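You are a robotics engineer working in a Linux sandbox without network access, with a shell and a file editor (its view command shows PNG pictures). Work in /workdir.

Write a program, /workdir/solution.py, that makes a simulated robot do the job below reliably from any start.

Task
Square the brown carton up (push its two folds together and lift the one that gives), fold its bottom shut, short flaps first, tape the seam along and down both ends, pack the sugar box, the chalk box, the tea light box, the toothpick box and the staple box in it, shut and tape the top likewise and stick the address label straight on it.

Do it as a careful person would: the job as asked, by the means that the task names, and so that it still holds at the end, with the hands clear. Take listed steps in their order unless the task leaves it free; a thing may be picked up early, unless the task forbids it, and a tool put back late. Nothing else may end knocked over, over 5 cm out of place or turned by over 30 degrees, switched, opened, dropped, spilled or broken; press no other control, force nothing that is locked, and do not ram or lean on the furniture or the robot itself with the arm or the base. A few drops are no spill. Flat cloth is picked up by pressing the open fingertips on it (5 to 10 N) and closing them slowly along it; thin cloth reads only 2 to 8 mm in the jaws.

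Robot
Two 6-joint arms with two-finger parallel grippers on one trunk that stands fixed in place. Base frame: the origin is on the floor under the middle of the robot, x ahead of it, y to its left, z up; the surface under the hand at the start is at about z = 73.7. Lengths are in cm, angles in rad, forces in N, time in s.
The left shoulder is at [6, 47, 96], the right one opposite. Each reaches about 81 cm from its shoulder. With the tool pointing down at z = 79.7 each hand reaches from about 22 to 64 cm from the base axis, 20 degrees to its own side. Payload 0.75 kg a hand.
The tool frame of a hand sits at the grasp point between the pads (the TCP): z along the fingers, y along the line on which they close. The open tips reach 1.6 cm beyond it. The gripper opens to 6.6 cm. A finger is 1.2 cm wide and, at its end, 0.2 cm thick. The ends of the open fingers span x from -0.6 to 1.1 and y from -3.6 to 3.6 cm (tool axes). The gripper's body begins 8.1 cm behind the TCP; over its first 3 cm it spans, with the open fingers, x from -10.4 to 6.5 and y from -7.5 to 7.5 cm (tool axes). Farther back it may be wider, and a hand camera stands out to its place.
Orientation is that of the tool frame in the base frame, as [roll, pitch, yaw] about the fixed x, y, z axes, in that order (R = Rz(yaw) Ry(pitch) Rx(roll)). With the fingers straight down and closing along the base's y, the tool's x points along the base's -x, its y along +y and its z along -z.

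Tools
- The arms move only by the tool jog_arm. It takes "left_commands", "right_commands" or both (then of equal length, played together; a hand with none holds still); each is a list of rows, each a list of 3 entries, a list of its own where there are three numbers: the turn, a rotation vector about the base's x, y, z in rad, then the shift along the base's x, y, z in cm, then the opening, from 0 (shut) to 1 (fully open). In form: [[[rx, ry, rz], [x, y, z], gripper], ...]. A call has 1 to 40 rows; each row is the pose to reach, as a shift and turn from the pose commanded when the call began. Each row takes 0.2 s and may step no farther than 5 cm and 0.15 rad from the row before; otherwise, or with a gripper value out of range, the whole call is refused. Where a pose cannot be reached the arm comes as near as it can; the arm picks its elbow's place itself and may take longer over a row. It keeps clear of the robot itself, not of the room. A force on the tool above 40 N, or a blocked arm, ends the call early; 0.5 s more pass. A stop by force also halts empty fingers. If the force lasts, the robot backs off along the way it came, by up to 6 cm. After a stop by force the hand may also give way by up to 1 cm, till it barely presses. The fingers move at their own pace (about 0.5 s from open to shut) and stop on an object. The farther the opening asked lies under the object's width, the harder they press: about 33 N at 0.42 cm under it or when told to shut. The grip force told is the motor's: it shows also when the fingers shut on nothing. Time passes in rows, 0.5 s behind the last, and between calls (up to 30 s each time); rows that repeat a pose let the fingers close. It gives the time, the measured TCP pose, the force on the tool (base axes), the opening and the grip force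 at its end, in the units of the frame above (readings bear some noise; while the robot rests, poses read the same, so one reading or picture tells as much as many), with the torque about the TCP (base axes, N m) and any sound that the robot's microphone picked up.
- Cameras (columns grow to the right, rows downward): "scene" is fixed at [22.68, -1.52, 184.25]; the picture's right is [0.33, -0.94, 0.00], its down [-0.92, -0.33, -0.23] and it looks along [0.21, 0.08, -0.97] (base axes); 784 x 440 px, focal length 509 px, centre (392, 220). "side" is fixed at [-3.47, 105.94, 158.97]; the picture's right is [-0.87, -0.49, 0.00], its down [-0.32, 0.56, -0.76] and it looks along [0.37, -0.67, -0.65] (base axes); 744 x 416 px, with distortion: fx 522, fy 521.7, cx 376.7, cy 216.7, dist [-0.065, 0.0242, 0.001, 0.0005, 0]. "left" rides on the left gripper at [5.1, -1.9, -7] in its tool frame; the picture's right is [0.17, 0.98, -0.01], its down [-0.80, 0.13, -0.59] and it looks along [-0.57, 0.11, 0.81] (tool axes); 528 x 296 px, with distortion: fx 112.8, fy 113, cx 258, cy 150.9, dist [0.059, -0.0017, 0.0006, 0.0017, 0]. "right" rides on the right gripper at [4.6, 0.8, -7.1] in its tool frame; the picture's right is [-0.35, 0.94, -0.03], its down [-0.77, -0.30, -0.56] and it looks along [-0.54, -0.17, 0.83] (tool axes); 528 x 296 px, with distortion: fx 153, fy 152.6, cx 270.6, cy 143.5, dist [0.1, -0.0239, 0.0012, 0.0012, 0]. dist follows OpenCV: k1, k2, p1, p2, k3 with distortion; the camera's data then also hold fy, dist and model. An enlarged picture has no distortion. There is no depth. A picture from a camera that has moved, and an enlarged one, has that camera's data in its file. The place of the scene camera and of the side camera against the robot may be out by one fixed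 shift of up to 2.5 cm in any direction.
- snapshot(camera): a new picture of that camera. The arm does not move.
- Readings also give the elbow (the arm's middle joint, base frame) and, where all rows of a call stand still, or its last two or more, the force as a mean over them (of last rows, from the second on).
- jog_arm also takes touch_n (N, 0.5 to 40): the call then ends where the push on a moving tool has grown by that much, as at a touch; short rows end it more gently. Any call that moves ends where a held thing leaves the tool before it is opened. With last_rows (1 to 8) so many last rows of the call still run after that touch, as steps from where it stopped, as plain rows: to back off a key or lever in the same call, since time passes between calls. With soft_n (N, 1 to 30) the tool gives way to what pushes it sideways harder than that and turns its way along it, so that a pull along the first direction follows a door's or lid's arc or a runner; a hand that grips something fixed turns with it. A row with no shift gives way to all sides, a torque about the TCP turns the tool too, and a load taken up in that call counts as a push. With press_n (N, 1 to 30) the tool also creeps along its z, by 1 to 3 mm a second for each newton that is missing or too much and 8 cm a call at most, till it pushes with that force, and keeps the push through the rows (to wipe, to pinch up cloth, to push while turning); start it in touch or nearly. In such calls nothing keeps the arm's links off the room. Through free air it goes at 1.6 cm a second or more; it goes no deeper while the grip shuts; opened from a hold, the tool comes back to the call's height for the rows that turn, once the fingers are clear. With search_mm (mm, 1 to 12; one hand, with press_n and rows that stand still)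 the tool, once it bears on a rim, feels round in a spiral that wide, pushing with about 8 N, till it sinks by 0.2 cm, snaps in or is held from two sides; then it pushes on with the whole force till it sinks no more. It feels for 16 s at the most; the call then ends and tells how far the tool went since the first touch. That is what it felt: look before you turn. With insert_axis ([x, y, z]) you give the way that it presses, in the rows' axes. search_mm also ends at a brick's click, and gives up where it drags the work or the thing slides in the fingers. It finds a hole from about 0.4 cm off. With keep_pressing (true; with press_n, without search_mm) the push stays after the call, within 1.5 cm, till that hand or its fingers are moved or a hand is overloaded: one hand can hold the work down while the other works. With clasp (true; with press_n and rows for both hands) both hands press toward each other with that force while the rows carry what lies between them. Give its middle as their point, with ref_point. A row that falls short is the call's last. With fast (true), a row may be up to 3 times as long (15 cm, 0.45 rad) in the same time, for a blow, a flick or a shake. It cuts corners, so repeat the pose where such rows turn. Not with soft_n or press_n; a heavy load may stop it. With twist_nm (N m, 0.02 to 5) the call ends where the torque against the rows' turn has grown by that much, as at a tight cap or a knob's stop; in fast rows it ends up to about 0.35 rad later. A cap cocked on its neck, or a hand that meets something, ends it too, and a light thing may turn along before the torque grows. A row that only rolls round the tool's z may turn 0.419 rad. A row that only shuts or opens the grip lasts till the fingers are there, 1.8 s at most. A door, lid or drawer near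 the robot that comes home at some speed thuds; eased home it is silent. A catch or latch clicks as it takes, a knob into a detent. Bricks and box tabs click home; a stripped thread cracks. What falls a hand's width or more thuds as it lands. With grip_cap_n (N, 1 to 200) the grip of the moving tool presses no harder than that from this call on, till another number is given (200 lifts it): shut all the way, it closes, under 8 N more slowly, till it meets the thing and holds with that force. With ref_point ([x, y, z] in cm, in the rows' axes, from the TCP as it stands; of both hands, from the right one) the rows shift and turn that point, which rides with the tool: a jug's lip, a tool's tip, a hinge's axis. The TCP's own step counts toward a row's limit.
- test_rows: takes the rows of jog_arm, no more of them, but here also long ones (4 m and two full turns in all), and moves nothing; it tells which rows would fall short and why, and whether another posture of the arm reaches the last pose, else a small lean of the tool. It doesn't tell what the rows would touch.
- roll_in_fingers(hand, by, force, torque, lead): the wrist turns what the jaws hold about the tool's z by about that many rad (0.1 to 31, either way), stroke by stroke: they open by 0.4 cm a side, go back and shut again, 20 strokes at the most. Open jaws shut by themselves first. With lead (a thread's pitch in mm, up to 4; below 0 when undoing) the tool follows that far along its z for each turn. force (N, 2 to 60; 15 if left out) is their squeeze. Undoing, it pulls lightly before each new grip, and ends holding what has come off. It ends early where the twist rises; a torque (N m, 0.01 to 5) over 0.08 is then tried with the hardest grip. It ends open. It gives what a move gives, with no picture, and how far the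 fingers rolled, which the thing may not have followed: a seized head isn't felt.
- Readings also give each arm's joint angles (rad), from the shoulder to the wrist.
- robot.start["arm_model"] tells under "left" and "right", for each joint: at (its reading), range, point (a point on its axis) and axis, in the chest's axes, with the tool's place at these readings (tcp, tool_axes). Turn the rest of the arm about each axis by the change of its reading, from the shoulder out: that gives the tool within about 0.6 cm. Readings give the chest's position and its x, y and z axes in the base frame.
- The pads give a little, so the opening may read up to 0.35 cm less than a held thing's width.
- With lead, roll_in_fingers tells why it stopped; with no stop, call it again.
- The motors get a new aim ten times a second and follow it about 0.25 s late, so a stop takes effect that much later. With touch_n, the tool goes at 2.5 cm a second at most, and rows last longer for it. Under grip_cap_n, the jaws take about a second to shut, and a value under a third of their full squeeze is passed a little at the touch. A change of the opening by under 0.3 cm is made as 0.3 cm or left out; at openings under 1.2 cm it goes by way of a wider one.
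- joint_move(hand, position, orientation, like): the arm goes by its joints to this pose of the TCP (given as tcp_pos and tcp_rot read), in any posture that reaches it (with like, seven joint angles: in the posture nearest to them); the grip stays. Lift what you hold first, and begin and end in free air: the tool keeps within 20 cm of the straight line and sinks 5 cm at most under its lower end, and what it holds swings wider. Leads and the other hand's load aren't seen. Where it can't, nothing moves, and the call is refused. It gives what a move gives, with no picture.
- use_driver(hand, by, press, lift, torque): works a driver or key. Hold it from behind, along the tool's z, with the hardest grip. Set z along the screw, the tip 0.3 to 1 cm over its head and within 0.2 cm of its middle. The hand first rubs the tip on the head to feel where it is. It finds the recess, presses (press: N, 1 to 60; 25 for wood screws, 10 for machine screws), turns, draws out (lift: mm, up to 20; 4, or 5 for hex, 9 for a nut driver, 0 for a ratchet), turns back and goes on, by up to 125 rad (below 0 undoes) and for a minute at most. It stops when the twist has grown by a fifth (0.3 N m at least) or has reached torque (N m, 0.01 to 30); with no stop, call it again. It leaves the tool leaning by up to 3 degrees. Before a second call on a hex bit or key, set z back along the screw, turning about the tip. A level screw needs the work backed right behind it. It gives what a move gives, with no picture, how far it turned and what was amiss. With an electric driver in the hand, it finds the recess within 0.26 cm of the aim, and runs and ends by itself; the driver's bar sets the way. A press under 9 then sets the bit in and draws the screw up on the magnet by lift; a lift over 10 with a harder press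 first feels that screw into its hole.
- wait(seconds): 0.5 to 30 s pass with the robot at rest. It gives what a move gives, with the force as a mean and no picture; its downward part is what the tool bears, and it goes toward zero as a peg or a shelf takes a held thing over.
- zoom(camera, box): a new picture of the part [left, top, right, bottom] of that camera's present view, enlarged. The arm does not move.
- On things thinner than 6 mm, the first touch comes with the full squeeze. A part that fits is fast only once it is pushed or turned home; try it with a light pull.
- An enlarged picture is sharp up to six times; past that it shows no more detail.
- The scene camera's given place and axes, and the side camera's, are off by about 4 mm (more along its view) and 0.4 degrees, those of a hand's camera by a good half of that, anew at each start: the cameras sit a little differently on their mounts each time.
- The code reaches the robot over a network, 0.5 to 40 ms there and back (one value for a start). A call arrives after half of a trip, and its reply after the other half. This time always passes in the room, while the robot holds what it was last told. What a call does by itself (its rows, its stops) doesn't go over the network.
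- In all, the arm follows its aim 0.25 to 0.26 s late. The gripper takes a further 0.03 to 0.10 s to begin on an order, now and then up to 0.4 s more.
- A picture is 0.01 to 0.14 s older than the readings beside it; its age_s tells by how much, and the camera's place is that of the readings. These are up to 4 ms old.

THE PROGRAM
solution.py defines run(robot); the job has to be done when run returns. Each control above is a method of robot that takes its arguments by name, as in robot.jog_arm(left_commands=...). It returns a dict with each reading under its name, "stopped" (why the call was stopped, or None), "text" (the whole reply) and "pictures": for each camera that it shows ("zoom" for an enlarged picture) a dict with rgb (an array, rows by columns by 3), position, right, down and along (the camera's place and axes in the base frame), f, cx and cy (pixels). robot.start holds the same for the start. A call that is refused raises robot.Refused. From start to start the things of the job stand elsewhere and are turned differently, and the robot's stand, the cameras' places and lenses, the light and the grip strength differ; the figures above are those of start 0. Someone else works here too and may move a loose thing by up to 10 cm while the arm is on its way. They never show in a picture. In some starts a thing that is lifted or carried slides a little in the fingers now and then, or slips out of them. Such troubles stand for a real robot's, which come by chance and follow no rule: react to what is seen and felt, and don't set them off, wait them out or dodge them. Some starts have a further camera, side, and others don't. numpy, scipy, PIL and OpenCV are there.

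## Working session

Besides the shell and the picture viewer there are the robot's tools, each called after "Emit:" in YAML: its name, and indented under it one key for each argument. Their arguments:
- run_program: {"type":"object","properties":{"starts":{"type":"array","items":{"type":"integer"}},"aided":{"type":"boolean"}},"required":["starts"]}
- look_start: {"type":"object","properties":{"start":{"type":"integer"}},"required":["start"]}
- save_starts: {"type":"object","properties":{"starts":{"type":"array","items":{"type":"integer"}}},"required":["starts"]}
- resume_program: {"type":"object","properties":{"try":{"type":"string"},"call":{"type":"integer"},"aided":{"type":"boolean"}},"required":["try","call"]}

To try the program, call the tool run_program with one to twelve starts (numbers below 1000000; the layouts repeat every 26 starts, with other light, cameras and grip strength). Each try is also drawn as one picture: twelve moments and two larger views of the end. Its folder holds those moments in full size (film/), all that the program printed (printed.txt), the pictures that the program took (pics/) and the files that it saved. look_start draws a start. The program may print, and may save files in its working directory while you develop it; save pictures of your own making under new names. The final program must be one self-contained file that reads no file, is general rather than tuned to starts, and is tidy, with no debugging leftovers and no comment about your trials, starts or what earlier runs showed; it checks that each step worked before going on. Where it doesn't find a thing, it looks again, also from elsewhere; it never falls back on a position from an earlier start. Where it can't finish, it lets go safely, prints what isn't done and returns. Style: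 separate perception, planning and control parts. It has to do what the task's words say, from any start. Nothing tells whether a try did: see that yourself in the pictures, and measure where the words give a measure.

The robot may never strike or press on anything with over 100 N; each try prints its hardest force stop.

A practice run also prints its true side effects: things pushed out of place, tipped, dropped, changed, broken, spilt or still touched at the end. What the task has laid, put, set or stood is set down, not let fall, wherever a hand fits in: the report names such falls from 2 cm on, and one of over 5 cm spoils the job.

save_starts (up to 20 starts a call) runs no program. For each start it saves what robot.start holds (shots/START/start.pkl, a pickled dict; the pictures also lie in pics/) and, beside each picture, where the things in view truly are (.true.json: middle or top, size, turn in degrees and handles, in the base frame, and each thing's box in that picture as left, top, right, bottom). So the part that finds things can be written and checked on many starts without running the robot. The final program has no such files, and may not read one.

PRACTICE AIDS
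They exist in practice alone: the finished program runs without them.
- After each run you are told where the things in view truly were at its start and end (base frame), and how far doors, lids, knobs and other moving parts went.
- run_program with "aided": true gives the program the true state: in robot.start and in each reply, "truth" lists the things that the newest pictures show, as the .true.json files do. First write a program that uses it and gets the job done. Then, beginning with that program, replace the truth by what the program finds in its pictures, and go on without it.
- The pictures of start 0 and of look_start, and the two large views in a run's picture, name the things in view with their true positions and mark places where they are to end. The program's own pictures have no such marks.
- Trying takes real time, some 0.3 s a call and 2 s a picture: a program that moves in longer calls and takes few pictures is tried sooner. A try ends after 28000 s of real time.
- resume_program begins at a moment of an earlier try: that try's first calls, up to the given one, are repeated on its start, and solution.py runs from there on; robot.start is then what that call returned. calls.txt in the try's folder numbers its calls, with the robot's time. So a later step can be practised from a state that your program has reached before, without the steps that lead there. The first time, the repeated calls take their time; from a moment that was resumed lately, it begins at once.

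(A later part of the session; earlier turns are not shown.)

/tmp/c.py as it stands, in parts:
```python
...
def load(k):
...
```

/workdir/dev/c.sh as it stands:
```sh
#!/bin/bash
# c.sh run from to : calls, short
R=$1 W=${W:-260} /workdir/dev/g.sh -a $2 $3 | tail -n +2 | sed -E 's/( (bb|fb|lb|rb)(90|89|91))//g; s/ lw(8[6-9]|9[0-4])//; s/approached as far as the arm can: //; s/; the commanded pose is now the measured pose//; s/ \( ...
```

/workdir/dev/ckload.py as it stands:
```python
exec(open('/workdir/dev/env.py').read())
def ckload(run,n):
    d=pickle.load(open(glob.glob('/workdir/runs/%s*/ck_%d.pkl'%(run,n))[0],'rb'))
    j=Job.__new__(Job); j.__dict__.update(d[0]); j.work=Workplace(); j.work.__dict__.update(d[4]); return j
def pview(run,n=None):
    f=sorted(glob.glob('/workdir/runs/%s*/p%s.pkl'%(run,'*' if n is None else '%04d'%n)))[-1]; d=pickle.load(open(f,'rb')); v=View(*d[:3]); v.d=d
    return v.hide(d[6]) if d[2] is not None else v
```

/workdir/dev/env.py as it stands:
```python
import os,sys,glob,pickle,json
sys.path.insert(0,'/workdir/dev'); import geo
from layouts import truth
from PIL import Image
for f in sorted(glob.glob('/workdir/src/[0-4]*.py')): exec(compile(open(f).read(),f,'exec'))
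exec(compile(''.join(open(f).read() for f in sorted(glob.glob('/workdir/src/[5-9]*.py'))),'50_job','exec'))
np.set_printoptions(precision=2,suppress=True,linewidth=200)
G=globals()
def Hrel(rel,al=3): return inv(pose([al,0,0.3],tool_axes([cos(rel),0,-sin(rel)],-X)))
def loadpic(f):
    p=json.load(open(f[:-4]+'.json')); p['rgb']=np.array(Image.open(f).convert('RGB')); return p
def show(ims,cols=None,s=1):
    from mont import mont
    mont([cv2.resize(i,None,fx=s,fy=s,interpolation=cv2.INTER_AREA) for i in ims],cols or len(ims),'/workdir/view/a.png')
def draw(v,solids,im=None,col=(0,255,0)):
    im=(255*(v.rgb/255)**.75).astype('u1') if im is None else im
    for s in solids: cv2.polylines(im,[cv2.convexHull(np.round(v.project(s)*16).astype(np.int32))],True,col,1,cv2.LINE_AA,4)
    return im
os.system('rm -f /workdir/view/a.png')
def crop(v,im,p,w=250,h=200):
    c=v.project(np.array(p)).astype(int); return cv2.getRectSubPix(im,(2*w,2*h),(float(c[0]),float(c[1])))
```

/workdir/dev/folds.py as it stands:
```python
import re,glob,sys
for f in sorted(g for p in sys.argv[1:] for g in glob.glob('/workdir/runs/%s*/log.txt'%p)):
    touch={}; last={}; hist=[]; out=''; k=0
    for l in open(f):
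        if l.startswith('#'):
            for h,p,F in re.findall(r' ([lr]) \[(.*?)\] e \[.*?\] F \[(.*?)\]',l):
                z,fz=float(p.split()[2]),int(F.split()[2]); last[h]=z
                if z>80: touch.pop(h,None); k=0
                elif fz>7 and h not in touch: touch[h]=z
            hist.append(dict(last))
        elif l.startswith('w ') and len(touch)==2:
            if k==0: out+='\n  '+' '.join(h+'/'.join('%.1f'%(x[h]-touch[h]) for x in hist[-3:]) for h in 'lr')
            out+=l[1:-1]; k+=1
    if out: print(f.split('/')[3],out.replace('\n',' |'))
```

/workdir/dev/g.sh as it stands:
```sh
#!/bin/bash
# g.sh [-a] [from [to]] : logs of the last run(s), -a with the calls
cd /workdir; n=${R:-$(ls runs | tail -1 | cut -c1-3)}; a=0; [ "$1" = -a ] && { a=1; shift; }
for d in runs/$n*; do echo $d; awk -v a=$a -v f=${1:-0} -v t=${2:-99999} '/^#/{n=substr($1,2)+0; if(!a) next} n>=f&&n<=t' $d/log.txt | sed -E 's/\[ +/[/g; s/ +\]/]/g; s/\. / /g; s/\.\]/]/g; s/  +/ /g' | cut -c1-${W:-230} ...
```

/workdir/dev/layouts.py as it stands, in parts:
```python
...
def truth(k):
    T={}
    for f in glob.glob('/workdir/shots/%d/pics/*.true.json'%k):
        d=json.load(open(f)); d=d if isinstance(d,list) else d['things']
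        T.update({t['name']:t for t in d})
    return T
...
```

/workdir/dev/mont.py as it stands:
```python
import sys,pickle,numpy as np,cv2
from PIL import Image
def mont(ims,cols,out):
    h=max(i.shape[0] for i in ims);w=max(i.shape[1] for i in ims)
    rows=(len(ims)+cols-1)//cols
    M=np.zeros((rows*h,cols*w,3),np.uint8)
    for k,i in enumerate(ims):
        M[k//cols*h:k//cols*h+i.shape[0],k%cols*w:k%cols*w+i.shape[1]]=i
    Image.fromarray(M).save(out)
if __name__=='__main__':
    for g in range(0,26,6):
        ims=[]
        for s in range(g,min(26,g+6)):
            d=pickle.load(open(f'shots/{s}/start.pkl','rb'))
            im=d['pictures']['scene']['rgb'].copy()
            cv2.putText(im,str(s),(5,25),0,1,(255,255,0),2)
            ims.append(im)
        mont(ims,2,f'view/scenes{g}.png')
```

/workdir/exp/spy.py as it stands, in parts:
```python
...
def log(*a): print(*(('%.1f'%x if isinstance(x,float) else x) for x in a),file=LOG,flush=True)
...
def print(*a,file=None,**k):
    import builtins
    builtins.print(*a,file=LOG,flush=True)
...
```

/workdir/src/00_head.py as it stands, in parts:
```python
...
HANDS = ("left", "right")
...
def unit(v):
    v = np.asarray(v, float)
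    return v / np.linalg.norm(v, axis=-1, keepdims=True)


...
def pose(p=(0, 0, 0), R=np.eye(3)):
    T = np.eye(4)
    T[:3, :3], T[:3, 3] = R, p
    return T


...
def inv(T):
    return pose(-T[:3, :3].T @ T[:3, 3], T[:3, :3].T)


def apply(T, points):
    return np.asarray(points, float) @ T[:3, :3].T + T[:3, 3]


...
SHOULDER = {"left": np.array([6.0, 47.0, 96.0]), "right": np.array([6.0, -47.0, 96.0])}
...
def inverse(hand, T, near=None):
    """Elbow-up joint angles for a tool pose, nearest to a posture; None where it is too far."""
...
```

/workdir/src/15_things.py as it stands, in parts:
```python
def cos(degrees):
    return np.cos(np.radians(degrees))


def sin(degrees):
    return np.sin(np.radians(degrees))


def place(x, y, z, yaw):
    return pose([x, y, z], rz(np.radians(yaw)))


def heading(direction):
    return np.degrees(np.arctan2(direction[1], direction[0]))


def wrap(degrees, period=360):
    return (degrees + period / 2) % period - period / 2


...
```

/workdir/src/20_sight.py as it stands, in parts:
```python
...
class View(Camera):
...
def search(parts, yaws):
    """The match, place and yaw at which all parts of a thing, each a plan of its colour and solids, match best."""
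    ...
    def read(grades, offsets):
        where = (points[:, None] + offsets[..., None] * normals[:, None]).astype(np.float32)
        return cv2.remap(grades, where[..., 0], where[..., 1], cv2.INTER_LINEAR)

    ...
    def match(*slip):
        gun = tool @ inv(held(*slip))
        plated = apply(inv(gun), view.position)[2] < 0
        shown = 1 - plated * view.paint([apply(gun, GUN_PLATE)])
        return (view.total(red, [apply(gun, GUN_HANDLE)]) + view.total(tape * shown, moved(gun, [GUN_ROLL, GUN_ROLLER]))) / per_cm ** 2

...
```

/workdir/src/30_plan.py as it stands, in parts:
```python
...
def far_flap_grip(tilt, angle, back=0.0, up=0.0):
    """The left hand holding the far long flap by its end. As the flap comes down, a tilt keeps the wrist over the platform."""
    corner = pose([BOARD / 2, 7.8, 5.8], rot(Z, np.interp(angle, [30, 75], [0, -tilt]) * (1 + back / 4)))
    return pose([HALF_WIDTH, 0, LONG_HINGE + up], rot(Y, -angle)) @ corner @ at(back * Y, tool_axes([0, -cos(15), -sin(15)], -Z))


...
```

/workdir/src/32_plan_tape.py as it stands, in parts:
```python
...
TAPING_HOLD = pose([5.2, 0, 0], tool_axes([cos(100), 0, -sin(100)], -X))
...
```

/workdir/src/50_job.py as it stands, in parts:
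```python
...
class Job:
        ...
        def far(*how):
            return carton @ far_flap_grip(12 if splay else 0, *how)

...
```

View /workdir/view/a.png

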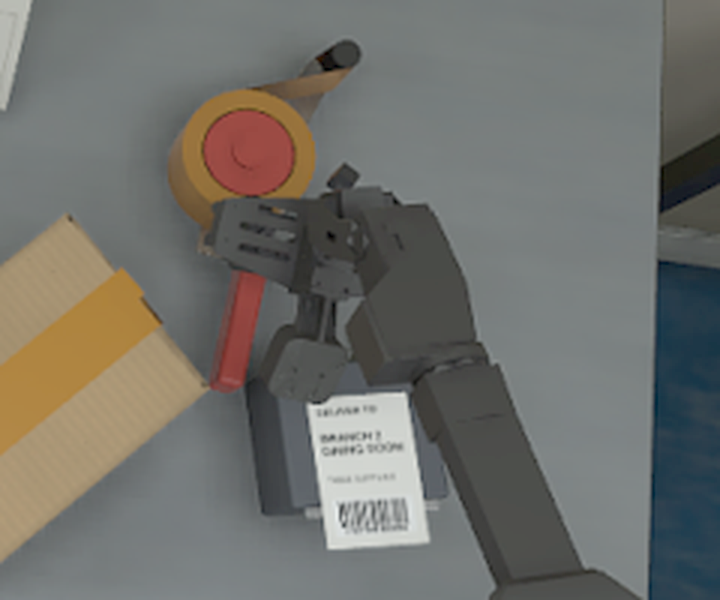

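```bash
cd /workdir && cat > dev/holds.py <<'E'
exec(open('/workdir/dev/ckload.py').read())
def tg(t,R0):
    def res(x):
        R=Rotation.from_rotvec(x[:3]).as_matrix()@R0; p=x[3:]; h=np.hypot(R[0,0],R[1,0])
        return np.r_[p-t['handles'][0],p+R@[9.35,1.75,0]-t['centre'],wrap(heading(R[:,0])-t['yaw'])*0.1*h*(h>0.4),0.1*(np.degrees(np.arccos(R[2,2]))-t['tilt']),0.7*(np.abs(R[2])@[30.7,12.5,5.8]-np.diff(t['foot_top_z'])),x[:3]*0.05]
    x=optimize.least_squares(res,np.r_[0,0,0,t['handles'][0]]).x
    return pose(x[3:],Rotation.from_rotvec(x[:3]).as_matrix()@R0)
if __name__=='__main__':
  for r in sorted(glob.glob('/workdir/runs/%s*'%sys.argv[1])):
    o=[]
    for f in sorted(glob.glob(r+'/p0*.pkl')):
        d=pickle.load(open(f,'rb')); t=d[4].get('red tape gun')
        if t and 'handles' in t and 1.6<d[5]['right_opening']<2.8 and d[5]['right_finger_force']>8:
            T=d[7]['right']; H=inv(tg(t,(T@inv(TAPING_HOLD))[:3,:3]))@T; o.append('%s:%.1f,%.1f,%.0f'%(f[-7:-4],H[0,3],H[2,3],np.degrees(np.arctan2(-H[2,2],H[0,2]))))
    if o: print(r[14:],*o)
E
python3 dev/holds.py 11; dev/c.sh 114_start13 500 524 | cut -c1-110; for s in 8 19 13; do grep -A8 -m1 "snap" runs/114_start$s/log.txt >/dev/null; done; dev/c.sh 114_start8 292 298 | cut -c1-70;  dev/c.sh 114_start13 262 267 | cut -c1-70
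```

```text
110_start3 465:4.2,0.6,109
111_start3 513:4.2,0.4,109
112_start3 513:4.3,0.5,109
113_start10 213:5.2,-0.8,103 214:5.2,-0.8,103 222:4.9,-0.9,102 238:5.0,-1.0,103 260:4.7,-0.8,105
113_start21 249:4.7,-0.1,101 250:4.7,-0.1,101 258:4.7,-0.2,101 274:4.7,-0.2,101 293:4.6,-0.0,102
114_start10 191:5.2,-0.9,98 192:5.1,-0.9,98 200:4.7,-1.0,98 216:4.7,-1.0,98 240:4.8,-0.9,99 254:4.7,-0.9,100
114_start13 203:5.1,-0.5,105 204:5.2,-0.4,105 214:4.7,-0.4,105 230:4.9,-0.4,106 246:4.6,-0.2,106 260:4.7,-0.3,105 519:3.7,2.3,136 520:3.7,2.3,136
114_start19 189:4.9,-0.3,107 190:4.9,-0.2,107 198:4.4,-0.2,107 215:4.4,-0.2,107 236:4.4,-0.4,108 325:5.6,-0.1,102 326:5.5,-0.1,102 336:5.1,-0.2,102 352:5.1,-0.2,102 368:4.9,-0.4,102 380:5.1,-0.0,102
114_start21 219:4.9,-0.5,102 220:4.9,-0.5,102 263:5.2,-0.7,95 264:5.2,-0.7,95 276:5.1,-0.7,96 293:5.0,-0.9,96 315:4.9,-0.5,98
114_start3 288:2.8,0.3,101
114_start8 184:4.7,-0.6,107 185:4.7,-0.6,107 231:4.8,-0.5,107 232:4.8,-0.5,107 243:5.1,-0.6,107 259:5.1,-0.5,107 277:5.0,-0.5,108 291:4.9,-0.5,106
#504 r [43.2 -42.2 89.5] e [7.9 -8.3 7.1] F [0 1 3] o 4.8 | bt50 rt89 C[42.3 4 79.5] -51 90
#505 r [35.3 -33.8 82.5] e [0 .1 .1] F [0 0 2] o 4.8 | bt50 rt89 C[42.3 4 79.5] -51 90
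#507 r [38.2 -34.4 77.1] e [-.2 0 .1] F [-2 -2 2] o 4.8 | bt50 rt89 C[42.3 4 79.5] -51 90
#508 r [39 -34.5 75.5] e [-.3 .1 0] F [-3 -1 2] o 4.8 | bt50 rt89 C[42.3 4 79.5] -51 90
#509 r [39.1 -34.1 75.5] e [-.1 .4 0] F [-2 1 2] o 2.3 | bt50 rt89 C[42.3 4 79.5] -51 90
#510 r [39.1 -34.6 101.3] e [-.1 -.1 -.2] F [1 0 -8] o 2.2 | bt50 ft53 rt89 C[42.3 4 79.5] -51 90
#511 r [42 -31.7 106.4] e [-.2 .1 -.2] F [-5 -2 -7] o 2.2 | bt50 ft53 rt89 C[42.3 4 79.5] -51 90
#512 r [43.7 -31.2 115.1] e [.3 .1 -.7] F [4 0 -4] o 2.2 | bt50 ft53 rt89 C[42.3 4 79.5] -51 90
#513 r [43.1 -31.4 122] e [-.1 .1 -.3] F [-5 -1 -3] o 2.2 | bt50 rt89 C[42.3 4 79.5] -51 90
#514 r [43.1 -31.4 122] e [-.1 0 -.3] F [-3 0 -3] o 2.2 | bt50 rt89 C[42.3 4 79.5] -51 90
#515 l [31.8 4.5 95.1] e [-.1 0 -.5] F [0 0 2] o 6.5 r [56.7 -23.1 106.5] e [0 .1 -.4] F [-4 -2 -4] o 2.2 | bt
#516 l [31.8 4.3 87.7] e [-.1 -.2 .1] F [-1 0 5] o 6.6 | bt61 ft63 lt89 rt89 C[42.3 4 79.5] -51 90
#517 l [31.5 4.2 85.2] e [-.4 -.4 0] F [-2 1 13] o 6.5 | bt90 ft90 lt90 C[42.3 4 79.5] -51 90
#518 r [58.1 -25.2 89.4] e [-.2 -.1 -.2] F [-3 -1 -1] o 2.2 | bt90 ft90 lt90 C[42.3 4 79.5] -51 90
 held#520 [3.6 0 2.6] rel136 G[3.7 -.1 2.3] rel136 tw0 ca-0
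#521 r [56.5 -27.9 87.6] e [-.1 .1 -.4] F [-3 -2 1] o 2.2 | bt90 ft90 lt90 C[42.3 4 79.5] -51 90
#522 r [55.8 -26.7 87.3] e [-.4 .6 -.3] F [0 -4 0] o 2.2 | bt90 ft90 lt90 C[42.3 4 79.5] -51 90
#523 r [55.7 -26.8 87.4] e [-.1 0 -.3] F [2 -5 -1] o 2.2 | bt90 ft90 lt90 C[42.3 4 79.5] -51 90
 !523 heard: rip
#524 r [55 -24.5 88.2] e [-.9 2.5 .4] F [0 0 0] o .0 | bt89 ft90 lt90 C[42.3 4 79.5] -51 90
 !524 stopped in row 3 (right hand): the held thing left the tool; the commanded pose is now the heard: rip, s
#292 r [43.3 -31.5 115.1] e [-.1 -.1 -.7] F [6 2 -4] o 2.2 | C[40.2 -1
#293 r [42.3 -31.9 106.5] e [0 -0 -.2] F [-3 -2 -7] o 2.2 | C[40.2 -15
#294 r [40.9 -29.4 100.1] e [-.2 -.1 -.3] F [0 0 -1] o 2.2 | C[40.2 -1
#295 r [41 -29.4 86.1] e [-.1 -.1 -.3] F [0 1 -1] o 2.2 | C[40.2 -15.4
#296 r [41 -29.4 74.8] e [-.1 -.1 .1] F [-2 -1 5] o 2.2 | C[40.2 -15.4
#297 r [41.1 -29.4 74.8] e [0 -.1 .1] F [0 0 0] o 4.8 | C[40.2 -15.4 8
#298 r [37.4 -27.3 81.3] e [-.2 .1 0] F [2 3 -4] o 4.8 | C[40.2 -15.4 
#262 r [42.3 -31.9 106.7] e [0 0 .1] F [-6 -2 -7] o 2.2 | C[40.8 -15 8
#263 r [38.8 -33.9 101.2] e [0 .1 -.3] F [4 3 -2] o 2.2 | C[40.8 -15 8
#264 r [38.7 -34 87.4] e [-.1 -.1 -.1] F [0 0 -2] o 2.2 | C[40.8 -15 8
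#265 r [38.8 -33.9 75.8] e [0 -0 -.1] F [1 0 0] o 2.2 | C[40.8 -15 86.
#266 r [38.8 -34.1 75.9] e [.1 -.1 -.1] F [0 -1 1] o 4.8 | C[40.8 -15 
#267 r [34.8 -34.2 82.5] e [0 -0 0] F [4 2 -3] o 4.8 | C[40.8 -15 86.9
```

```bash
cd /workdir; dev/c.sh 114_start21 221 236 | cut -d'|' -f1 | sed 's/ o 2.2//' | tr '\n' ' '; echo; echo; dev/c.sh 114_start21 316 326 | sed -E 's/ o 2.2//; s/86.5] -?[0-9]+ 90//' | tr '\n' ' '; echo; echo; dev/c.sh 114_start19 237 247 | sed -E 's/ o 2.2//; s/87..] -?[0-9]+ 90//' | tr '\n' ' '; echo; echo; dev/c.sh 114_start8 186 197 | sed -E 's/ o 2.2//; s/85..] -?[0-9]+ 90//' | tr '\n' ' '
```

```text
#221 r [59.6 -20.5 93.6] e [-.2 .1 -.4] F [-5 -3 -2]  #222 r [58.7 -19.2 93.4] e [-.5 .8 -.3] F [2 -3 -1]   !222 heard: rip #223 r [58.6 -19.4 93.1] e [-.2 -.1 -.6] F [6 -2 -4]  #224 r [58.6 -19.4 93.4] e [-.1 0 -.5] F [8 0 -11]  #225 r [58.6 -19.6 93.4] e [.1 -.4 -.6] F [8 -2 -9]  #226 r [58.5 -19.6 93.4] e [.2 -.7 -.6] F [9 -2 -9]  #227 r [58.5 -19.6 93.4] e [.4 -1 -.5] F [9 -3 -9]  #228 r [58.4 -19.7 93.4] e [.6 -1.3 -.5] F [9 -4 -9]  #229 r [58.5 -19.8 93.5] e [.5 -1.3 -.7] F [9 -4 -11]  #230 r [58.4 -19.8 93.7] e [.8 -1.5 -.5] F [10 -4 -11]  r-_----_- Trying again: the tape did not stick. #231 l [30.9 6.4 92.1] e [-.4 -.2 .3] F [-4 3 5] o 6.6 r [58.4 -19.8 93.7] e [.7 -1.6 -.5] F [6 -1 -9]   !231 heard: rip #232 l [30.9 6.4 92.1] e [-.4 -.2 .3] F [-3 2 6] o 6.6  #233 l [30 10 97.3] e [0 .1 -.1] F [1 0 -3] o 6.6  #234 r [53.3 -20.8 95.6] e [-.1 0 -.4] F [4 2 -9]  #235 l [9.9 76.1 106.1] e [-.1 .1 .1] F [0 2 -3] o 6.6  #236 r [43.5 -31.2 115] e [0 .1 -.8] F [4 2 -5]   !236 heard: snap 

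#316 r [28.7 12.9 92.2] e [-.1 .1 -.3] F [-2 -4 -2] | C[42.8 -18.7  #317 r [31.2 11.6 91.8] e [2.2 -1 -.7] F [1 4 -5] | C[42.9 -18.8   !317 heard: rip #318 r [30.3 11 92] e [-.1 -.1 -.5] F [-1 11 -10] | C[42.9 -18.8  #319 r [30.2 10.9 90.8] e [-.4 .1 -.1] F [-6 3 -1] | C[42.9 -18.8  #320 r [30.1 10.9 90.7] e [-.7 .3 -.2] F [-3 7 -2] | C[42.9 -18.8  #321 r [29.9 10.7 90.3] e [-1.1 .4 -.6] F [-4 9 -6] | C[42.9 -18.8   !321 heard: rip #322 r [30 10.7 89.2] e [-1.1 .4 -.1] F [-7 0 0] | C[42.9 -18.8  #323 r [29.8 10.7 89.1] e [-1.5 .6 -.2] F [-3 9 -4] | C[42.9 -18.8  r-_-r_- Trying again: the tape did not stick. #324 l [48.9 -10.4 92.4] e [-.2 -.2 .4] F [0 -2 1] o .0 r [31 10.1 89] e [-.3 .1 -.3] F [-1 2 -3] | C[44 -19.7  #325 l [48.7 -10.6 92.7] e [-.3 -.3 .7] F [1 -2 2] o 2.0 | C[44.1 -19.6  #326 l [48.6 -5.8 96.5] e [0 .1 .2] F [-1 -1 -3] o 2.0 | C[44.2 -19.6  

#237 r [22.1 15.8 94.6] e [0 -.1 -.6] F [-1 -6 -2] | C[40.7 -13.5  #238 r [24.4 15.1 94.5] e [2.1 -.6 -.6] F [1 5 -4] | C[40.8 -13.5   !238 heard: rip #239 r [23.7 14.4 94.6] e [0 -.2 -.6] F [-2 11 -8] | C[40.8 -13.5  #240 r [23.8 14.2 93.1] e [-.1 -.1 -.4] F [-5 4 0] | C[40.9 -13.6  #241 r [23.6 14.2 93] e [-.5 .1 -.5] F [-4 6 -3] | C[40.9 -13.6  #242 r [23.6 14 92.7] e [-.8 .1 -.9] F [-4 10 -7] | C[40.9 -13.6   !242 heard: rip #243 r [23.6 13.9 91.6] e [-.8 0 -.3] F [-7 2 0] | C[41 -13.7  #244 r [23.6 13.9 91.6] e [-1.1 .3 -.3] F [-5 6 -4] | C[41 -13.7  #245 r [23.5 13.9 91.7] e [-1.5 .4 -.3] F [-5 9 -5] | C[41 -13.7  r-_-r_-- Trying again: the tape did not stick. #246 l [45.4 -4.3 92.9] e [0 -0 .1] F [1 -1 0] o .0 r [25.2 13.2 91.4] e [.3 -.3 -.5] F [0 4 -5] | C[42.5 -14.8  #247 l [45.3 -4.5 93.3] e [-.1 -.2 .5] F [0 0 3] o 2.0 | C[42.6 -14.8  

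#186 r [59.5 -21.2 88.3] e [0 .2 -.2] F [-3 -2 -2] | C[29.8 -3.7  #187 r [58.7 -20.3 88] e [-.3 .6 -.3] F [4 -2 -2] | C[29.8 -3.7   !187 heard: rip #188 r [58.5 -20.4 87.7] e [-.1 0 -.6] F [5 -2 -4] | C[29.8 -3.7  #189 r [58.4 -20.4 89.6] e [0 -.2 -.5] F [8 -2 -10] | C[29.8 -3.7  #190 r [58.4 -20.4 89.5] e [.2 -.5 -.6] F [10 -2 -10] | C[29.8 -3.7  #191 r [58.3 -20.6 89.7] e [.4 -.9 -.4] F [8 -2 -9] | C[29.8 -3.7  #192 r [58.3 -20.6 89.9] e [.6 -1.1 -.2] F [6 -5 -8] | C[29.8 -3.7   !192 heard: rip #193 r [58.2 -20.6 90.9] e [.5 -1.2 -.8] F [9 -4 -10] | C[29.8 -3.7  #194 r [58.1 -20.7 91.1] e [.6 -1.6 -.6] F [9 -4 -10] | C[29.8 -3.7  r-_--r_- Trying again: the tape did not stick. #195 l [30.6 5.7 91.5] e [-.4 -.3 .3] F [-3 1 5] o 6.6 r [58 -20.7 91.3] e [.6 -1.5 -.5] F [6 -1 -9] | fb88 C[29.8 -3.7  #196 l [30.6 5.7 91.5] e [-.4 -.3 .3] F [-3 1 6] o 6.6 | bb88 fb87 C[29.8 -3.7  #197 l [29.8 9.3 96.7] e [.1 -.1 -.1] F [0 0 -3] o 6.6 | bb53 fb53 C[28.6 -1.4  
```

```bash
cd /workdir && cat > /tmp/a.py <<'E'
exec(open('/workdir/dev/ckload.py').read())
for name,z,tilt in (('top low',78.4,12),('top high',80.2,12),('bot low',85.6,0),('bot high',87.6,0)):
  for x,y,yaw in ((36.8,1,45),(35.4,.2,41),(38,2,49)):
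    K=place(x,y,z,yaw); far=lambda *h:K@far_flap_grip(tilt,*h)
    path=[far(0,8,4),far(0,4.5,2.5),far(0),far(40),far(80),far(78,4.5),pose(8*Z+4*K[:3,0])@far(40,10)]
    print(name,yaw,*['%5.2f %5.2f %5.2f|'%tuple(inverse('left',T)[3:]) for T in path])
E
python3 /tmp/a.py; dev/c.sh 114_start3 98 102 | cut -c1-190;  dev/c.sh 114_start3 135 140 | cut -c1-190 | tail -6; dev/c.sh 114_start3 162 165 | cut -c1-190;  dev/c.sh 114_start3 197 203 | cut -c1-190; python3 dev/folds.py 114
```

```text
top low 45  2.93  0.90  0.09|  2.97  0.93  0.07|  3.00  0.95  0.05|  2.58  1.05  0.90|  2.36  1.11  1.66|  2.24  0.76  1.87|  2.80  0.60  0.95|
top low 41  3.09  0.89  0.02|  3.10  0.92  0.02|  3.10  0.94  0.01|  2.68  1.05  0.87|  2.45  1.11  1.63|  2.35  0.74  1.82|  3.04  0.58  0.80|
top low 49  2.77  0.92  0.15|  2.84  0.94  0.12|  2.90  0.96  0.09|  2.49  1.06  0.93|  2.28  1.12  1.69|  2.14  0.79  1.91|  2.57  0.64  1.09|
top high 45  2.91  0.80  0.12|  2.96  0.84  0.09|  2.99  0.88  0.06|  2.56  1.00  0.94|  2.34  1.07  1.71|  2.18  0.72  1.95|  2.74  0.50  1.02|
top high 41  3.08  0.79  0.03|  3.09  0.84  0.02|  3.10  0.87  0.02|  2.66  0.99  0.90|  2.43  1.07  1.67|  2.29  0.69  1.90|  3.02  0.48  0.82|
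top high 49  2.74  0.82  0.20|  2.82  0.86  0.15|  2.88  0.89  0.11|  2.47  1.01  0.97|  2.26  1.08  1.74|  2.08  0.75  1.99|  2.49  0.55  1.20|
bot low 45  2.80  0.51  0.26|  2.89  0.59  0.17|  2.96  0.66  0.12|  2.43  0.90  1.09|  2.33  1.26  1.68|  2.26  1.32  1.60|  2.18  0.68  1.43|
bot low 41  3.05  0.49  0.07|  3.07  0.58  0.05|  3.09  0.66  0.03|  2.53  0.88  1.04|  2.41  1.25  1.64|  2.35  1.32  1.57|  2.35  0.59  1.33|
bot low 49  2.57  0.55  0.42|  2.71  0.61  0.29|  2.82  0.68  0.20|  2.33  0.93  1.13|  2.25  1.27  1.71|  2.17  1.33  1.63|  2.04  0.77  1.51|
bot high 45  2.72  0.42  0.34|  2.85  0.50  0.22|  2.93  0.58  0.14|  2.38  0.84  1.16|  2.31  1.21  1.73|  2.24  1.27  1.66|  2.07  0.62  1.57|
bot high 41  3.03  0.39  0.09|  3.06  0.48  0.06|  3.09  0.57  0.04|  2.48  0.82  1.10|  2.39  1.20  1.69|  2.33  1.26  1.63|  2.23  0.53  1.47|
bot high 49  2.46  0.47  0.55|  2.64  0.53  0.37|  2.78  0.60  0.25|  2.29  0.88  1.21|  2.23  1.23  1.76|  2.16  1.29  1.70|  1.94  0.73  1.64|
#98 l [32.8 18.3 74] e [-.1 .1 0] F [-3 7 3] o .0 r [51.1 -8.9 78.4] e [.2 0 .3] F [12 -6 -4] o 6.6 | lw2 C[39.3 9.1 74.9] -56 5
#99 l [32.8 18.3 74] e [-.1 .1 0] F [-4 9 4] o .0 r [50.9 -8.6 80.6] e [.3 -.4 0] F [9 -11 -2] o 6.6 | lw2 C[39.2 9.2 75.6] -56 8
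#100 l [32.8 18.4 73.9] e [-.1 .2 0] F [-2 4 0] o .0 r [50.7 -8.2 82.7] e [.6 -.7 .2] F [6 -6 -2] o 6.6 | lw2 C[39.1 9.3 76.2] -56 12
#101 l [33 18.1 73.9] e [-.9 1.4 -.2] F [-2 2 6] o .0 r [50.8 -8.4 84.1] e [.6 -.6 -.8] F [-6 -4 2] o 6.6 | lw2 C[39.6 8.8 74.1] -56 0
 !101 stopped in row 4 (left hand): the force on the tool passed its limit at 41 N (the readings
#102 | lw2 C[39.6 8.8 74] -56 0
#137 l [35.1 15.7 74] e [-.2 .5 -.2] F [-9 11 8] o .0 r [52.6 -10.5 85.6] e [.9 -1.1 .4] F [11 -2 1] o 6.6 | lw2 C[41.3 6.7 76.9] -56 16
w 36.2
Trying again: the fold did not come up.
#138 l [35.1 15.6 73.9] e [-.2 .4 -.2] F [-6 8 7] o .0 r [52.6 -10.5 86] e [.9 -1 .8] F [0 -5 -2] o 6.6 | lw2 C[41.4 6.6 77] -56 16
#139 l [35.6 14.9 74.5] e [.3 -.2 .4] F [-3 2 4] o 1.8 | lw2 C[42.3 5.2 77.7] -56 14
#140 l [34.1 17.9 80.2] e [-.1 .3 -.2] F [0 0 -4] o 2.0 | lw2 C[41 7.8 81.8] -57 5
#162 l [35 16.5 73.9] e [-.1 .2 -.1] F [-4 8 5] o .0 r [52.4 -10.9 80.9] e [.2 -.3 .2] F [8 -10 -2] o 6.6 | lw2 C[41.2 7.2 75.7] -57 9
#163 l [34.9 16.5 74] e [-.2 .2 0] F [-2 4 0] o .0 r [52.3 -10.5 82.7] e [.6 -.7 .1] F [4 -6 -3] o 6.6 | lw2 C[41.1 7.3 76.2] -57 12
#164 l [35.3 16.1 74] e [-.5 1 -.2] F [1 -1 3] o .0 r [52.4 -10.7 84.7] e [.8 -.9 -.2] F [4 2 1] o 6.6 | lw2 C[41.6 6.7 74.9] -57 5
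 !164 stopped in row 4 (left hand): the force on the tool passed its limit at 42 N (the readings
#165 | lw2 C[41.6 6.6 74] -57 0
#197 l [35.1 13.3 74.2] e [-.2 .2 -.1] F [-4 6 2] o .0 r [52.3 -13.3 81.4] e [-.1 .2 .4] F [6 -12 0] o 6.6 | lw24 C[42.8 4.8 74] -57 0
#198 l [35.2 13.1 74.3] e [-.1 -.1 .1] F [0 2 -2] o .0 r [51.9 -12.7 83] e [.1 0 .1] F [5 -3 -3] o 6.6 | lw31 C[42.8 4.7 74.1] -57 0
#199 l [35.8 12.5 74.3] e [0 .2 -.1] F [0 3 1] o .0 r [51.3 -11.8 85.9] e [-.3 .6 .6] F [4 -2 -1] o 6.6 | lw44 C[43.5 3.9 74.2] -57 0
w 33.7
#200 l [36.6 11.1 74.5] e [-.1 .1 0] F [-1 1 2] o .0 r [50.7 -10.9 88.5] e [-.3 .5 .3] F [2 -1 -2] o 6.6 | lw59 C[44.3 2.5 74.2] -57 1
#201 l [37.7 9.5 74.6] e [.1 0 .1] F [-3 5 2] o .0 r [49.7 -9.3 91.4] e [-.2 .4 .9] F [-2 -4 -1] o 6.6 | lw74 C[45.4 .8 74.7] -58 1
#202 l [38.6 7.9 74.5] e [0 .1 0] F [-4 6 2] o .0 r [48.4 -7.2 91.6] e [0 .2 .3] F [12 4 0] o 6.6 | C[46.3 -.8 74.6] -58 1
#203 r [48.4 -7.2 91.6] e [0 .2 .3] F [7 1 2] o 6.6 | C[46.3 -.8 74.6] -58 1
114_start13  |  l0.1/0.0/0.2 r0.8/0.8/0.7 36.0
114_start19  |  l0.1/0.1/0.3 r0.7/0.7/0.7 36.1
114_start21  |  l0.3/0.6/0.9 r0.8/0.8/0.7 36.0
114_start3  |  l0.1/0.0/0.1 r0.7/0.6/0.5 36.2 |  l0.3/0.1/0.0 r1.0/1.1/1.5 36.2 |  l0.1/0.0/0.0 r0.6/0.7/0.8 36.1 |  l0.1/0.3/0.2 r0.8/1.1/1.6 36.1
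114_start8  |  l0.2/0.1/0.3 r0.8/0.8/0.6 35.8
```

```bash
cd /workdir && cat > dev/push.py <<'E'
import sys,glob,re,numpy as np
for r in sorted(glob.glob('/workdir/runs/%s*'%sys.argv[1])):
    L=open(r+'/log.txt').read().split('\n')
    for i,l in enumerate(L):
        if re.match(r'w 3[56]',l) and L[i+1].startswith('#'):
            o=[]
            for m in [L[i-1]]+L[i+1:i+4]:
                v=[np.array(x.split(),float) for x in re.findall(r'\[([^\]]*)\]',m)]
                if len(v)<7: continue
                y=np.radians(float(m.split()[-2])); a=np.array([np.cos(y),np.sin(y),0]); lw=re.search(r'lw(\d+)',m)
                o.append('%3.0f/%2.0f %3.0f/%2.0f z%.1f %s t%s'%(-v[2]@a,v[2][2],v[5]@a,v[5][2],v[3][2]-z0 if o else 0,lw.group(1) if lw else '?',m.split()[-1]))
                if len(o)==1: z0=v[3][2]
            print(r[14:],'%.0f'%np.degrees(y),' | '.join(o))
E
python3 dev/push.py 11[34]
```

```text
113_start10 -75   6/ 0   3/ 0 z0.0 2 t0 |  15/ 0  11/-4 z0.7 4 t0 |  15/ 1  13/-2 z2.5 12 t1 |  15/-1  12/ 0 z5.5 24 t1
113_start19 -74   4/ 1   3/-1 z0.0 2 t0 |   2/ 1   1/-3 z1.7 2 t1 |   2/ 0   1/-3 z3.3 2 t1 |   0/ 1  -1/-4 z5.5 2 t0
113_start21 -111   7/-1   6/-1 z0.0 2 t0 |  11/-1  11/-5 z0.7 2 t1 |  11/-2  12/-5 z2.5 2 t4 |  14/-2  14/-2 z5.1 2 t8
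113_start21 -110   7/ 1   4/-2 z0.0 2 t0 |  11/ 0   8/-4 z0.8 2 t1 |  11/ 0  11/-4 z2.6 11 t0 |  14/ 1  11/-2 z5.2 22 t0
113_start3 -57  -1/ 1   5/-2 z0.0 2 t0 |   9/ 5  13/-3 z1.1 2 t1 |  10/ 0  12/-2 z2.9 13 t0 |   9/-2  13/ 1 z5.6 24 t0
113_start8 -93   4/ 0  -2/-2 z0.0 2 t0 |  19/ 0  16/-4 z0.6 4 t0 |  21/ 0  21/-2 z2.6 12 t0 |  17/-2  15/ 0 z5.6 24 t0
114_start10 -77   6/ 2   1/-1 z0.0 2 t0 |  15/ 2  11/-4 z0.5 4 t0 |  14/ 1  12/-2 z2.6 12 t0 |  15/ 0  13/ 0 z5.5 24 t0
114_start13 -92   7/ 2   1/-3 z0.0 2 t0 |  19/ 2  15/-3 z0.8 5 t0 |  19/ 1  19/-3 z2.7 12 t0 |  14/ 0  14/ 0 z5.2 22 t0
114_start19 -77   7/ 2   2/-2 z0.0 2 t0 |  19/ 2  15/-4 z0.7 4 t0 |  20/ 1  18/-2 z2.7 12 t0 |  14/ 0  15/ 1 z5.4 23 t0
114_start21 -112   6/ 2   2/-3 z0.0 2 t1 |  15/ 2   8/-4 z0.8 2 t1 |  12/ 0  12/-5 z2.6 12 t1 |  16/ 1  12/-3 z5.3 24 t2
114_start3 -56  -1/-1   5/ 0 z0.0 2 t0 |  11/ 1  14/-4 z0.8 2 t1 |   7/ 3  12/-4 z3.0 2 t5 |  10/ 4  14/-2 z5.2 2 t8
114_start3 -56   2/ 1   4/ 0 z0.0 2 t1 |   8/ 7  12/-2 z0.8 2 t2 |   8/ 6  12/-3 z2.5 2 t5 |  11/ 3  13/-1 z4.9 2 t8
114_start3 -57   2/ 0   5/ 0 z0.0 2 t0 |  10/ 4  12/-3 z0.8 2 t2 |  11/ 4  12/-3 z2.9 2 t5 |   9/ 5  13/-2 z5.3 2 t9
114_start3 -57  -1/ 1   4/ 0 z0.0 2 t1 |   8/ 3  15/-2 z0.9 2 t2 |   9/ 4  13/-1 z2.2 13 t0 |   7/ 2  13/ 0 z5.0 24 t0
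114_start8 -94   5/ 0  -1/-2 z0.0 2 t1 |  19/ 1  15/-5 z0.7 4 t1 |  19/ 0  19/-3 z2.7 13 t1 |  16/ 0  15/ 0 z5.5 23 t1
```

```bash
cd /workdir && cat > /tmp/a.py <<'E'
exec(open('/workdir/dev/ckload.py').read())
def S(flat,a,b):
    p={'left':apply(flat,[a,17.8,0]),'right':apply(flat,[b,-17.8,0])}; d=unit(p['left']-p['right'])
    return min(660*72/(np.linalg.norm(l)*abs(l@d)) for l in (np.cross(Z,p[h]-SHOULDER[h]) for h in HANDS))
for n in range(26):
    t=truth(n); a,b=t.get('brown carton back wall'),t.get('brown carton left wall')
    if a is None or b is None: print(n,'?'); continue
    yaw=t['brown carton inside top']['yaw']+90 if 'brown carton inside top' in t else t['brown carton']['yaw']+90
    flat=place(*a['centre'],yaw)@pose(7.5*Y)
    best=max((S(flat,a,b),a,b) for a,b in product((-3.2,0,3.2),repeat=2))
    print('%d (%.0f %.0f %.0f) %.0f>%.0f'%(n,*flat[:2,3],yaw,S(flat,0,0),best[0]),best[1:] if best[0]<22 else '',end='; ')
E
python3 /tmp/a.py
```

```text
  File "/tmp/a.py", line 8, in <module>
    yaw=t['brown carton inside top']['yaw']+90 if 'brown carton inside top' in t else t['brown carton']['yaw']+90
                                                                                      ~^^^^^^^^^^^^^^^^
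KeyError: 'brown carton'
```

```bash
cd /workdir && cat dev/layouts.py | head -30; cat dev/all.sh; sed -n 1,60p dev/dry.py | cut -c1-260
```

```text
import json,glob,numpy as np,cv2,sys
sys.path.insert(0,'/workdir/dev')
from mont import mont
def truth(k):
    T={}
    for f in glob.glob('/workdir/shots/%d/pics/*.true.json'%k):
        d=json.load(open(f)); d=d if isinstance(d,list) else d['things']
        T.update({t['name']:t for t in d})
    return T
if __name__=='__main__':
  ims=[]
  for k in range(26):
    T=truth(k);im=np.full((200,400,3),255,np.uint8)
    px=lambda p:np.c_[(62-np.array(p)[:,1])*3,(80-np.array(p)[:,0])*3].astype(np.int32)
    def rect(c,s,yaw,col):
        a=np.radians(yaw);R=np.array([[np.cos(a),-np.sin(a)],[np.sin(a),np.cos(a)]])
        cv2.polylines(im,[px(np.array([[-.5,-.5],[.5,-.5],[.5,.5],[-.5,.5]])*s@R.T+c[:2])],True,col,1)
    for x in (20,40,60): cv2.polylines(im,[px([[x,62],[x,-72]])],False,(220,220,220))
    cv2.polylines(im,[px([[15,0],[80,0]])],False,(220,220,220))
    for n,t in T.items():
        if n.endswith('box'): rect(t['centre'],t['size'][:2],t['yaw'],(0,120,0))
        if n=='address label': rect(t['centre'],t['size'][:2],t['yaw'],(0,0,0))
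        if n=='red tape gun':
            a=np.radians(t['yaw']);e=np.array([np.cos(a),np.sin(a)]);nn=np.array([-e[1],e[0]]);h=np.array(t['handles'][0][:2])
            rect(h,[12,2.2],t['yaw'],(255,0,0));cv2.circle(im,tuple(px([h+14.1*e+2.75*nn])[0]),16,(255,0,0));cv2.circle(im,tuple(px([h+23.55*e-3.35*nn])[0]),4,(255,0,0))
        if n=='brown carton inside':
            a=np.radians(t['yaw']);u=np.array([np.cos(a),np.sin(a)]);v=np.array([-u[1],u[0]]);rect(np.array(t['top'][:2])+4.45*v+7.5*u,[36,25.3],t['yaw'],(160,100,0))
    cv2.putText(im,str(k),(3,16),0,.6,(0,0,255));im[-1]=0;im[:,-1]=0;ims.append(im)
  mont(ims,4,'/workdir/view/a.png')
#!/bin/bash
cd /workdir; (python3 dev/dry2.py "$1" $(seq 0 12) > /tmp/d1.txt 2>&1 &  python3 dev/dry2.py "$1" $(seq 13 25) > /tmp/d2.txt 2>&1; wait); cat /tmp/d1.txt /tmp/d2.txt | sed -E 's/ [0-9]+ calls [0-9]+s//; s/array//g; s/  +/ /g' | cut -c1-300 | tr '\n' ';'
#!/usr/bin/env python3
"""dry.py [start] : run solution.py against a kinematic fake robot (no physics)"""
import sys,os,runpy,pickle,json,shutil,numpy as np
from scipy.spatial.transform import Rotation
sys.path.insert(0,'/workdir/dev'); import geo
shutil.rmtree('/tmp/dry',ignore_errors=True); os.makedirs('/tmp/dry'); os.chdir('/tmp/dry')
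M=runpy.run_path('/workdir/solution.py'); G=M['run'].__globals__
k=int(sys.argv[1]) if len(sys.argv)>1 else 8
class Fake:
    Refused=RuntimeError; fake=True
    def __init__(s):
        s.start=pickle.load(open('/workdir/shots/%d/start.pkl'%k,'rb'))
        t=json.load(open('/workdir/shots/%d/pics/000_scene.true.json'%k)); s.start['truth']=[v for v in t.values() if isinstance(v,list)][0]
    def reply(s,**new):
        r=dict(s.d.reading); r.update(new,text='',stopped=None,truth=list(s.d.truth.values())); return r
    def put(s,h,T,q): return {h+'_tcp_pos':T[:3,3],h+'_tcp_rot':Rotation.from_matrix(T[:3,:3]).as_euler('xyz'),h+'_joint angles':np.insert(q*G['MIRROR'][h],2,0)}
    def jog_arm(s,**k):
        new={}; tr={h:[(s.d.aim[h],s.d.joints(h))] for h in G['HANDS']}
        for h in G['HANDS']:
            if h+'_commands' not in k: continue
            rows=k[h+'_commands']; S=s.d.sent[h]; R0=Rotation.from_rotvec(rows[-1][0]).as_matrix().T@S[:3,:3]; p0=S[:3,3]-rows[-1][1]; q=s.d.joints(h); worst=(9,None)
            for r in rows:
                T=G['pose'](p0+r[1],Rotation.from_rotvec(r[0]).as_matrix()@R0); m=G['posture_margin'](h,[T],q); q1=G['inverse'](h,T,q); q=q if q1 is None else q1
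                if m<worst[0]: worst=(m,q)
            if worst[0]<0.03: print('DRY call',s.d.n+1,h,'margin %.2f'%worst[0],worst[1].round(2))
            new.update(s.put(h,s.d.aim[h],G['inverse'](h,s.d.aim[h],q)))
            tr[h]=[(T,G['inverse'](h,T)) for T in s.paths[h]]
        out={}
        n=max(map(len,tr.values()))
        for i in sorted({*range(0,n,2),n-1}):
            A={h:geo.arm(G,h,*t[min(i,len(t)-1)],s.d.gap[h],s.d.v['H'] if h=='right' and s.d.burden[h][0]>2 else None) for h,t in tr.items()}
            for key,c in (('arms',geo.near(A['left'],A['right'])),*((h,geo.room(A[h],73.2)) for h in A)): out[key]=min(out.get(key,(99,)),c+(i,))
        for key,c in out.items():
            if c[0]<(3.5 if key=='arms' else 1.5): print('DRY call',s.d.n+1,key,*c,'/',n)
        return s.reply(**new)
    def joint_move(s,hand,position,orientation,like):
        print('DRY swing',s.d.n+1,hand)
        return s.reply(**{hand+'_tcp_pos':position,hand+'_tcp_rot':orientation,hand+'_joint angles':like})
    def snapshot(s,camera): return s.reply(pictures={camera:s.start['pictures'][camera]})
    def zoom(s,camera,box): return s.reply(pictures={'zoom':s.start['pictures'][camera]})
    def wait(s,seconds): return s.reply()
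f=Fake(); init=G['Dev'].__init__
def ini(d,*a,**k): f.d=d; init(d,*a,**k)
G['Dev'].__init__=ini; cm=G['Arms'].commands; f.paths={}
def com(d,h,path,*a): f.paths[h]=path; return cm(d,h,path,*a)
G['Arms'].commands=com
M['run'](f)
t=open('log.txt').read()
print('DRY ok' if 'File "' not in t else t[t.index('File "'):][-500:])
```

```bash
cd /workdir && cat > /tmp/a.py <<'E'
exec(open('/workdir/dev/ckload.py').read())
def S(flat,a,b):
    p={'left':apply(flat,[a,17.8,0]),'right':apply(flat,[b,-17.8,0])}; d=unit(p['left']-p['right'])
    return min(660*72/(np.linalg.norm(l)*abs(l@d)) for l in (np.cross(Z,p[h]-SHOULDER[h]) for h in HANDS))
for n in range(26):
    t=truth(n)['brown carton inside']; yaw=t['yaw']+90
    flat=place(*t['top'],yaw)@pose([4.45,-7.5,0])
    best=max((S(flat,a,b),a,b) for a,b in product((-3.2,0,3.2),repeat=2))
    print('%d (%.0f %.0f %.0f) %.0f>%.0f'%(n,*flat[:2,3],yaw,S(flat,0,0),best[0]),best[1:] if best[0]<22 else '',end='; ')
E
python3 /tmp/a.py; grep -h "blocked" runs/*/log.txt | cut -c1-140 | sort | uniq -c | sort -rn | head -5
```

```text
0 (40 5 15) 20>25 ; 1 (46 3 -8) 21>25 ; 2 (46 0 12) 18>23 ; 3 (43 3 34) 14>16 (3.2, -3.2); 4 (42 -3 -10) 21>27 ; 5 (46 -3 11) 20>24 ; 6 (37 -5 -1) 32>37 ; 7 (42 -2 -3) 25>29 ; 8 (35 5 -5) 38>45 ; 9 (43 -7 3) 27>31 ; 10 (49 6 12) 15>19 (3.2, -3.2); 11 (41 0 -7) 25>30 ; 12 (43 0 11) 21>27 ; 13 (46 -1 -2) 23>26 ; 14 (41 -0 -13) 21>27 ; 15 (47 -2 5) 21>24 ; 16 (46 7 -10) 21>25 ; 17 (47 -5 10) 20>23 ; 18 (44 8 -14) 21>26 ; 19 (42 8 12) 19>25 ; 20 (46 -5 -8) 19>24 ; 21 (46 -19 -21) 11>14 (-3.2, 3.2); 22 (44 2 14) 18>23 ; 23 (37 -2 21) 22>28 ; 24 (44 -1 5) 23>27 ; 25 (39 4 4) 28>35 ;       2     stopped in row 8 (right hand): the arm was blocked; the commanded pose is now the measured []
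      1 Trying again: stopped in row 9 (left hand): the arm was blocked.
      1   !95 stopped in row 6 (right hand): the arm was blocked; the commanded pose is now the measured
      1   !91 stopped in row 1 (right hand): the arm was blocked; the commanded pose is now the measured
      1   !544 stopped in row 6 (left hand): the arm was blocked (hand on something outside); the command heard: snap
```

```bash
cd /workdir && for s in 19 13 8; do dev/c.sh 114_start$s 100 700 | grep -E '^#|CK' | sed -E 's/^(#[0-9]+).*C\[/\1 /; s/\]//' | awk '/CK/{printf "<%s> ",$2; next} NF==6 && $6>80 { if (($5-y)^2>2 || ($2-a)^2+($3-b)^2>0.8) {if ($5<-35 && $5>-60 && $3>-8) printf "%s(%s %s %s) ",$1,$2,$3,$5; y=$5;a=$2;b=$3}}'; echo; done
```

```text
<square_up> #122(31.4 -4.7 -44) #130(30.4 -3.8 -43) <shut_bottom> #265(32.8 -5.1 -45) #333(32.2 -4.3 -45) <tape_bottom> #412(42.4 6.5 -47) #456(41.2 6.9 -48) #484(42.1 5.8 -48) <fill> 
<square_up> #138(31.2 -4.8 -46) #145(30.4 -4.3 -46) <shut_bottom> <tape_bottom> #292(42.5 5.8 -48) #387(42.8 4.4 -48) <fill> #484(42.4 4.2 -51) <shut_top> 
<square_up> #120(30.8 -4.6 -46) #128(29.8 -3.6 -46) #158(29.5 -3.9 -48) <shut_bottom> #197(28.6 -1.4 -49) <tape_bottom> #323(41.7 6 -47) #477(40.4 6.2 -48) #504(41.4 5.1 -48) <fill> 
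```

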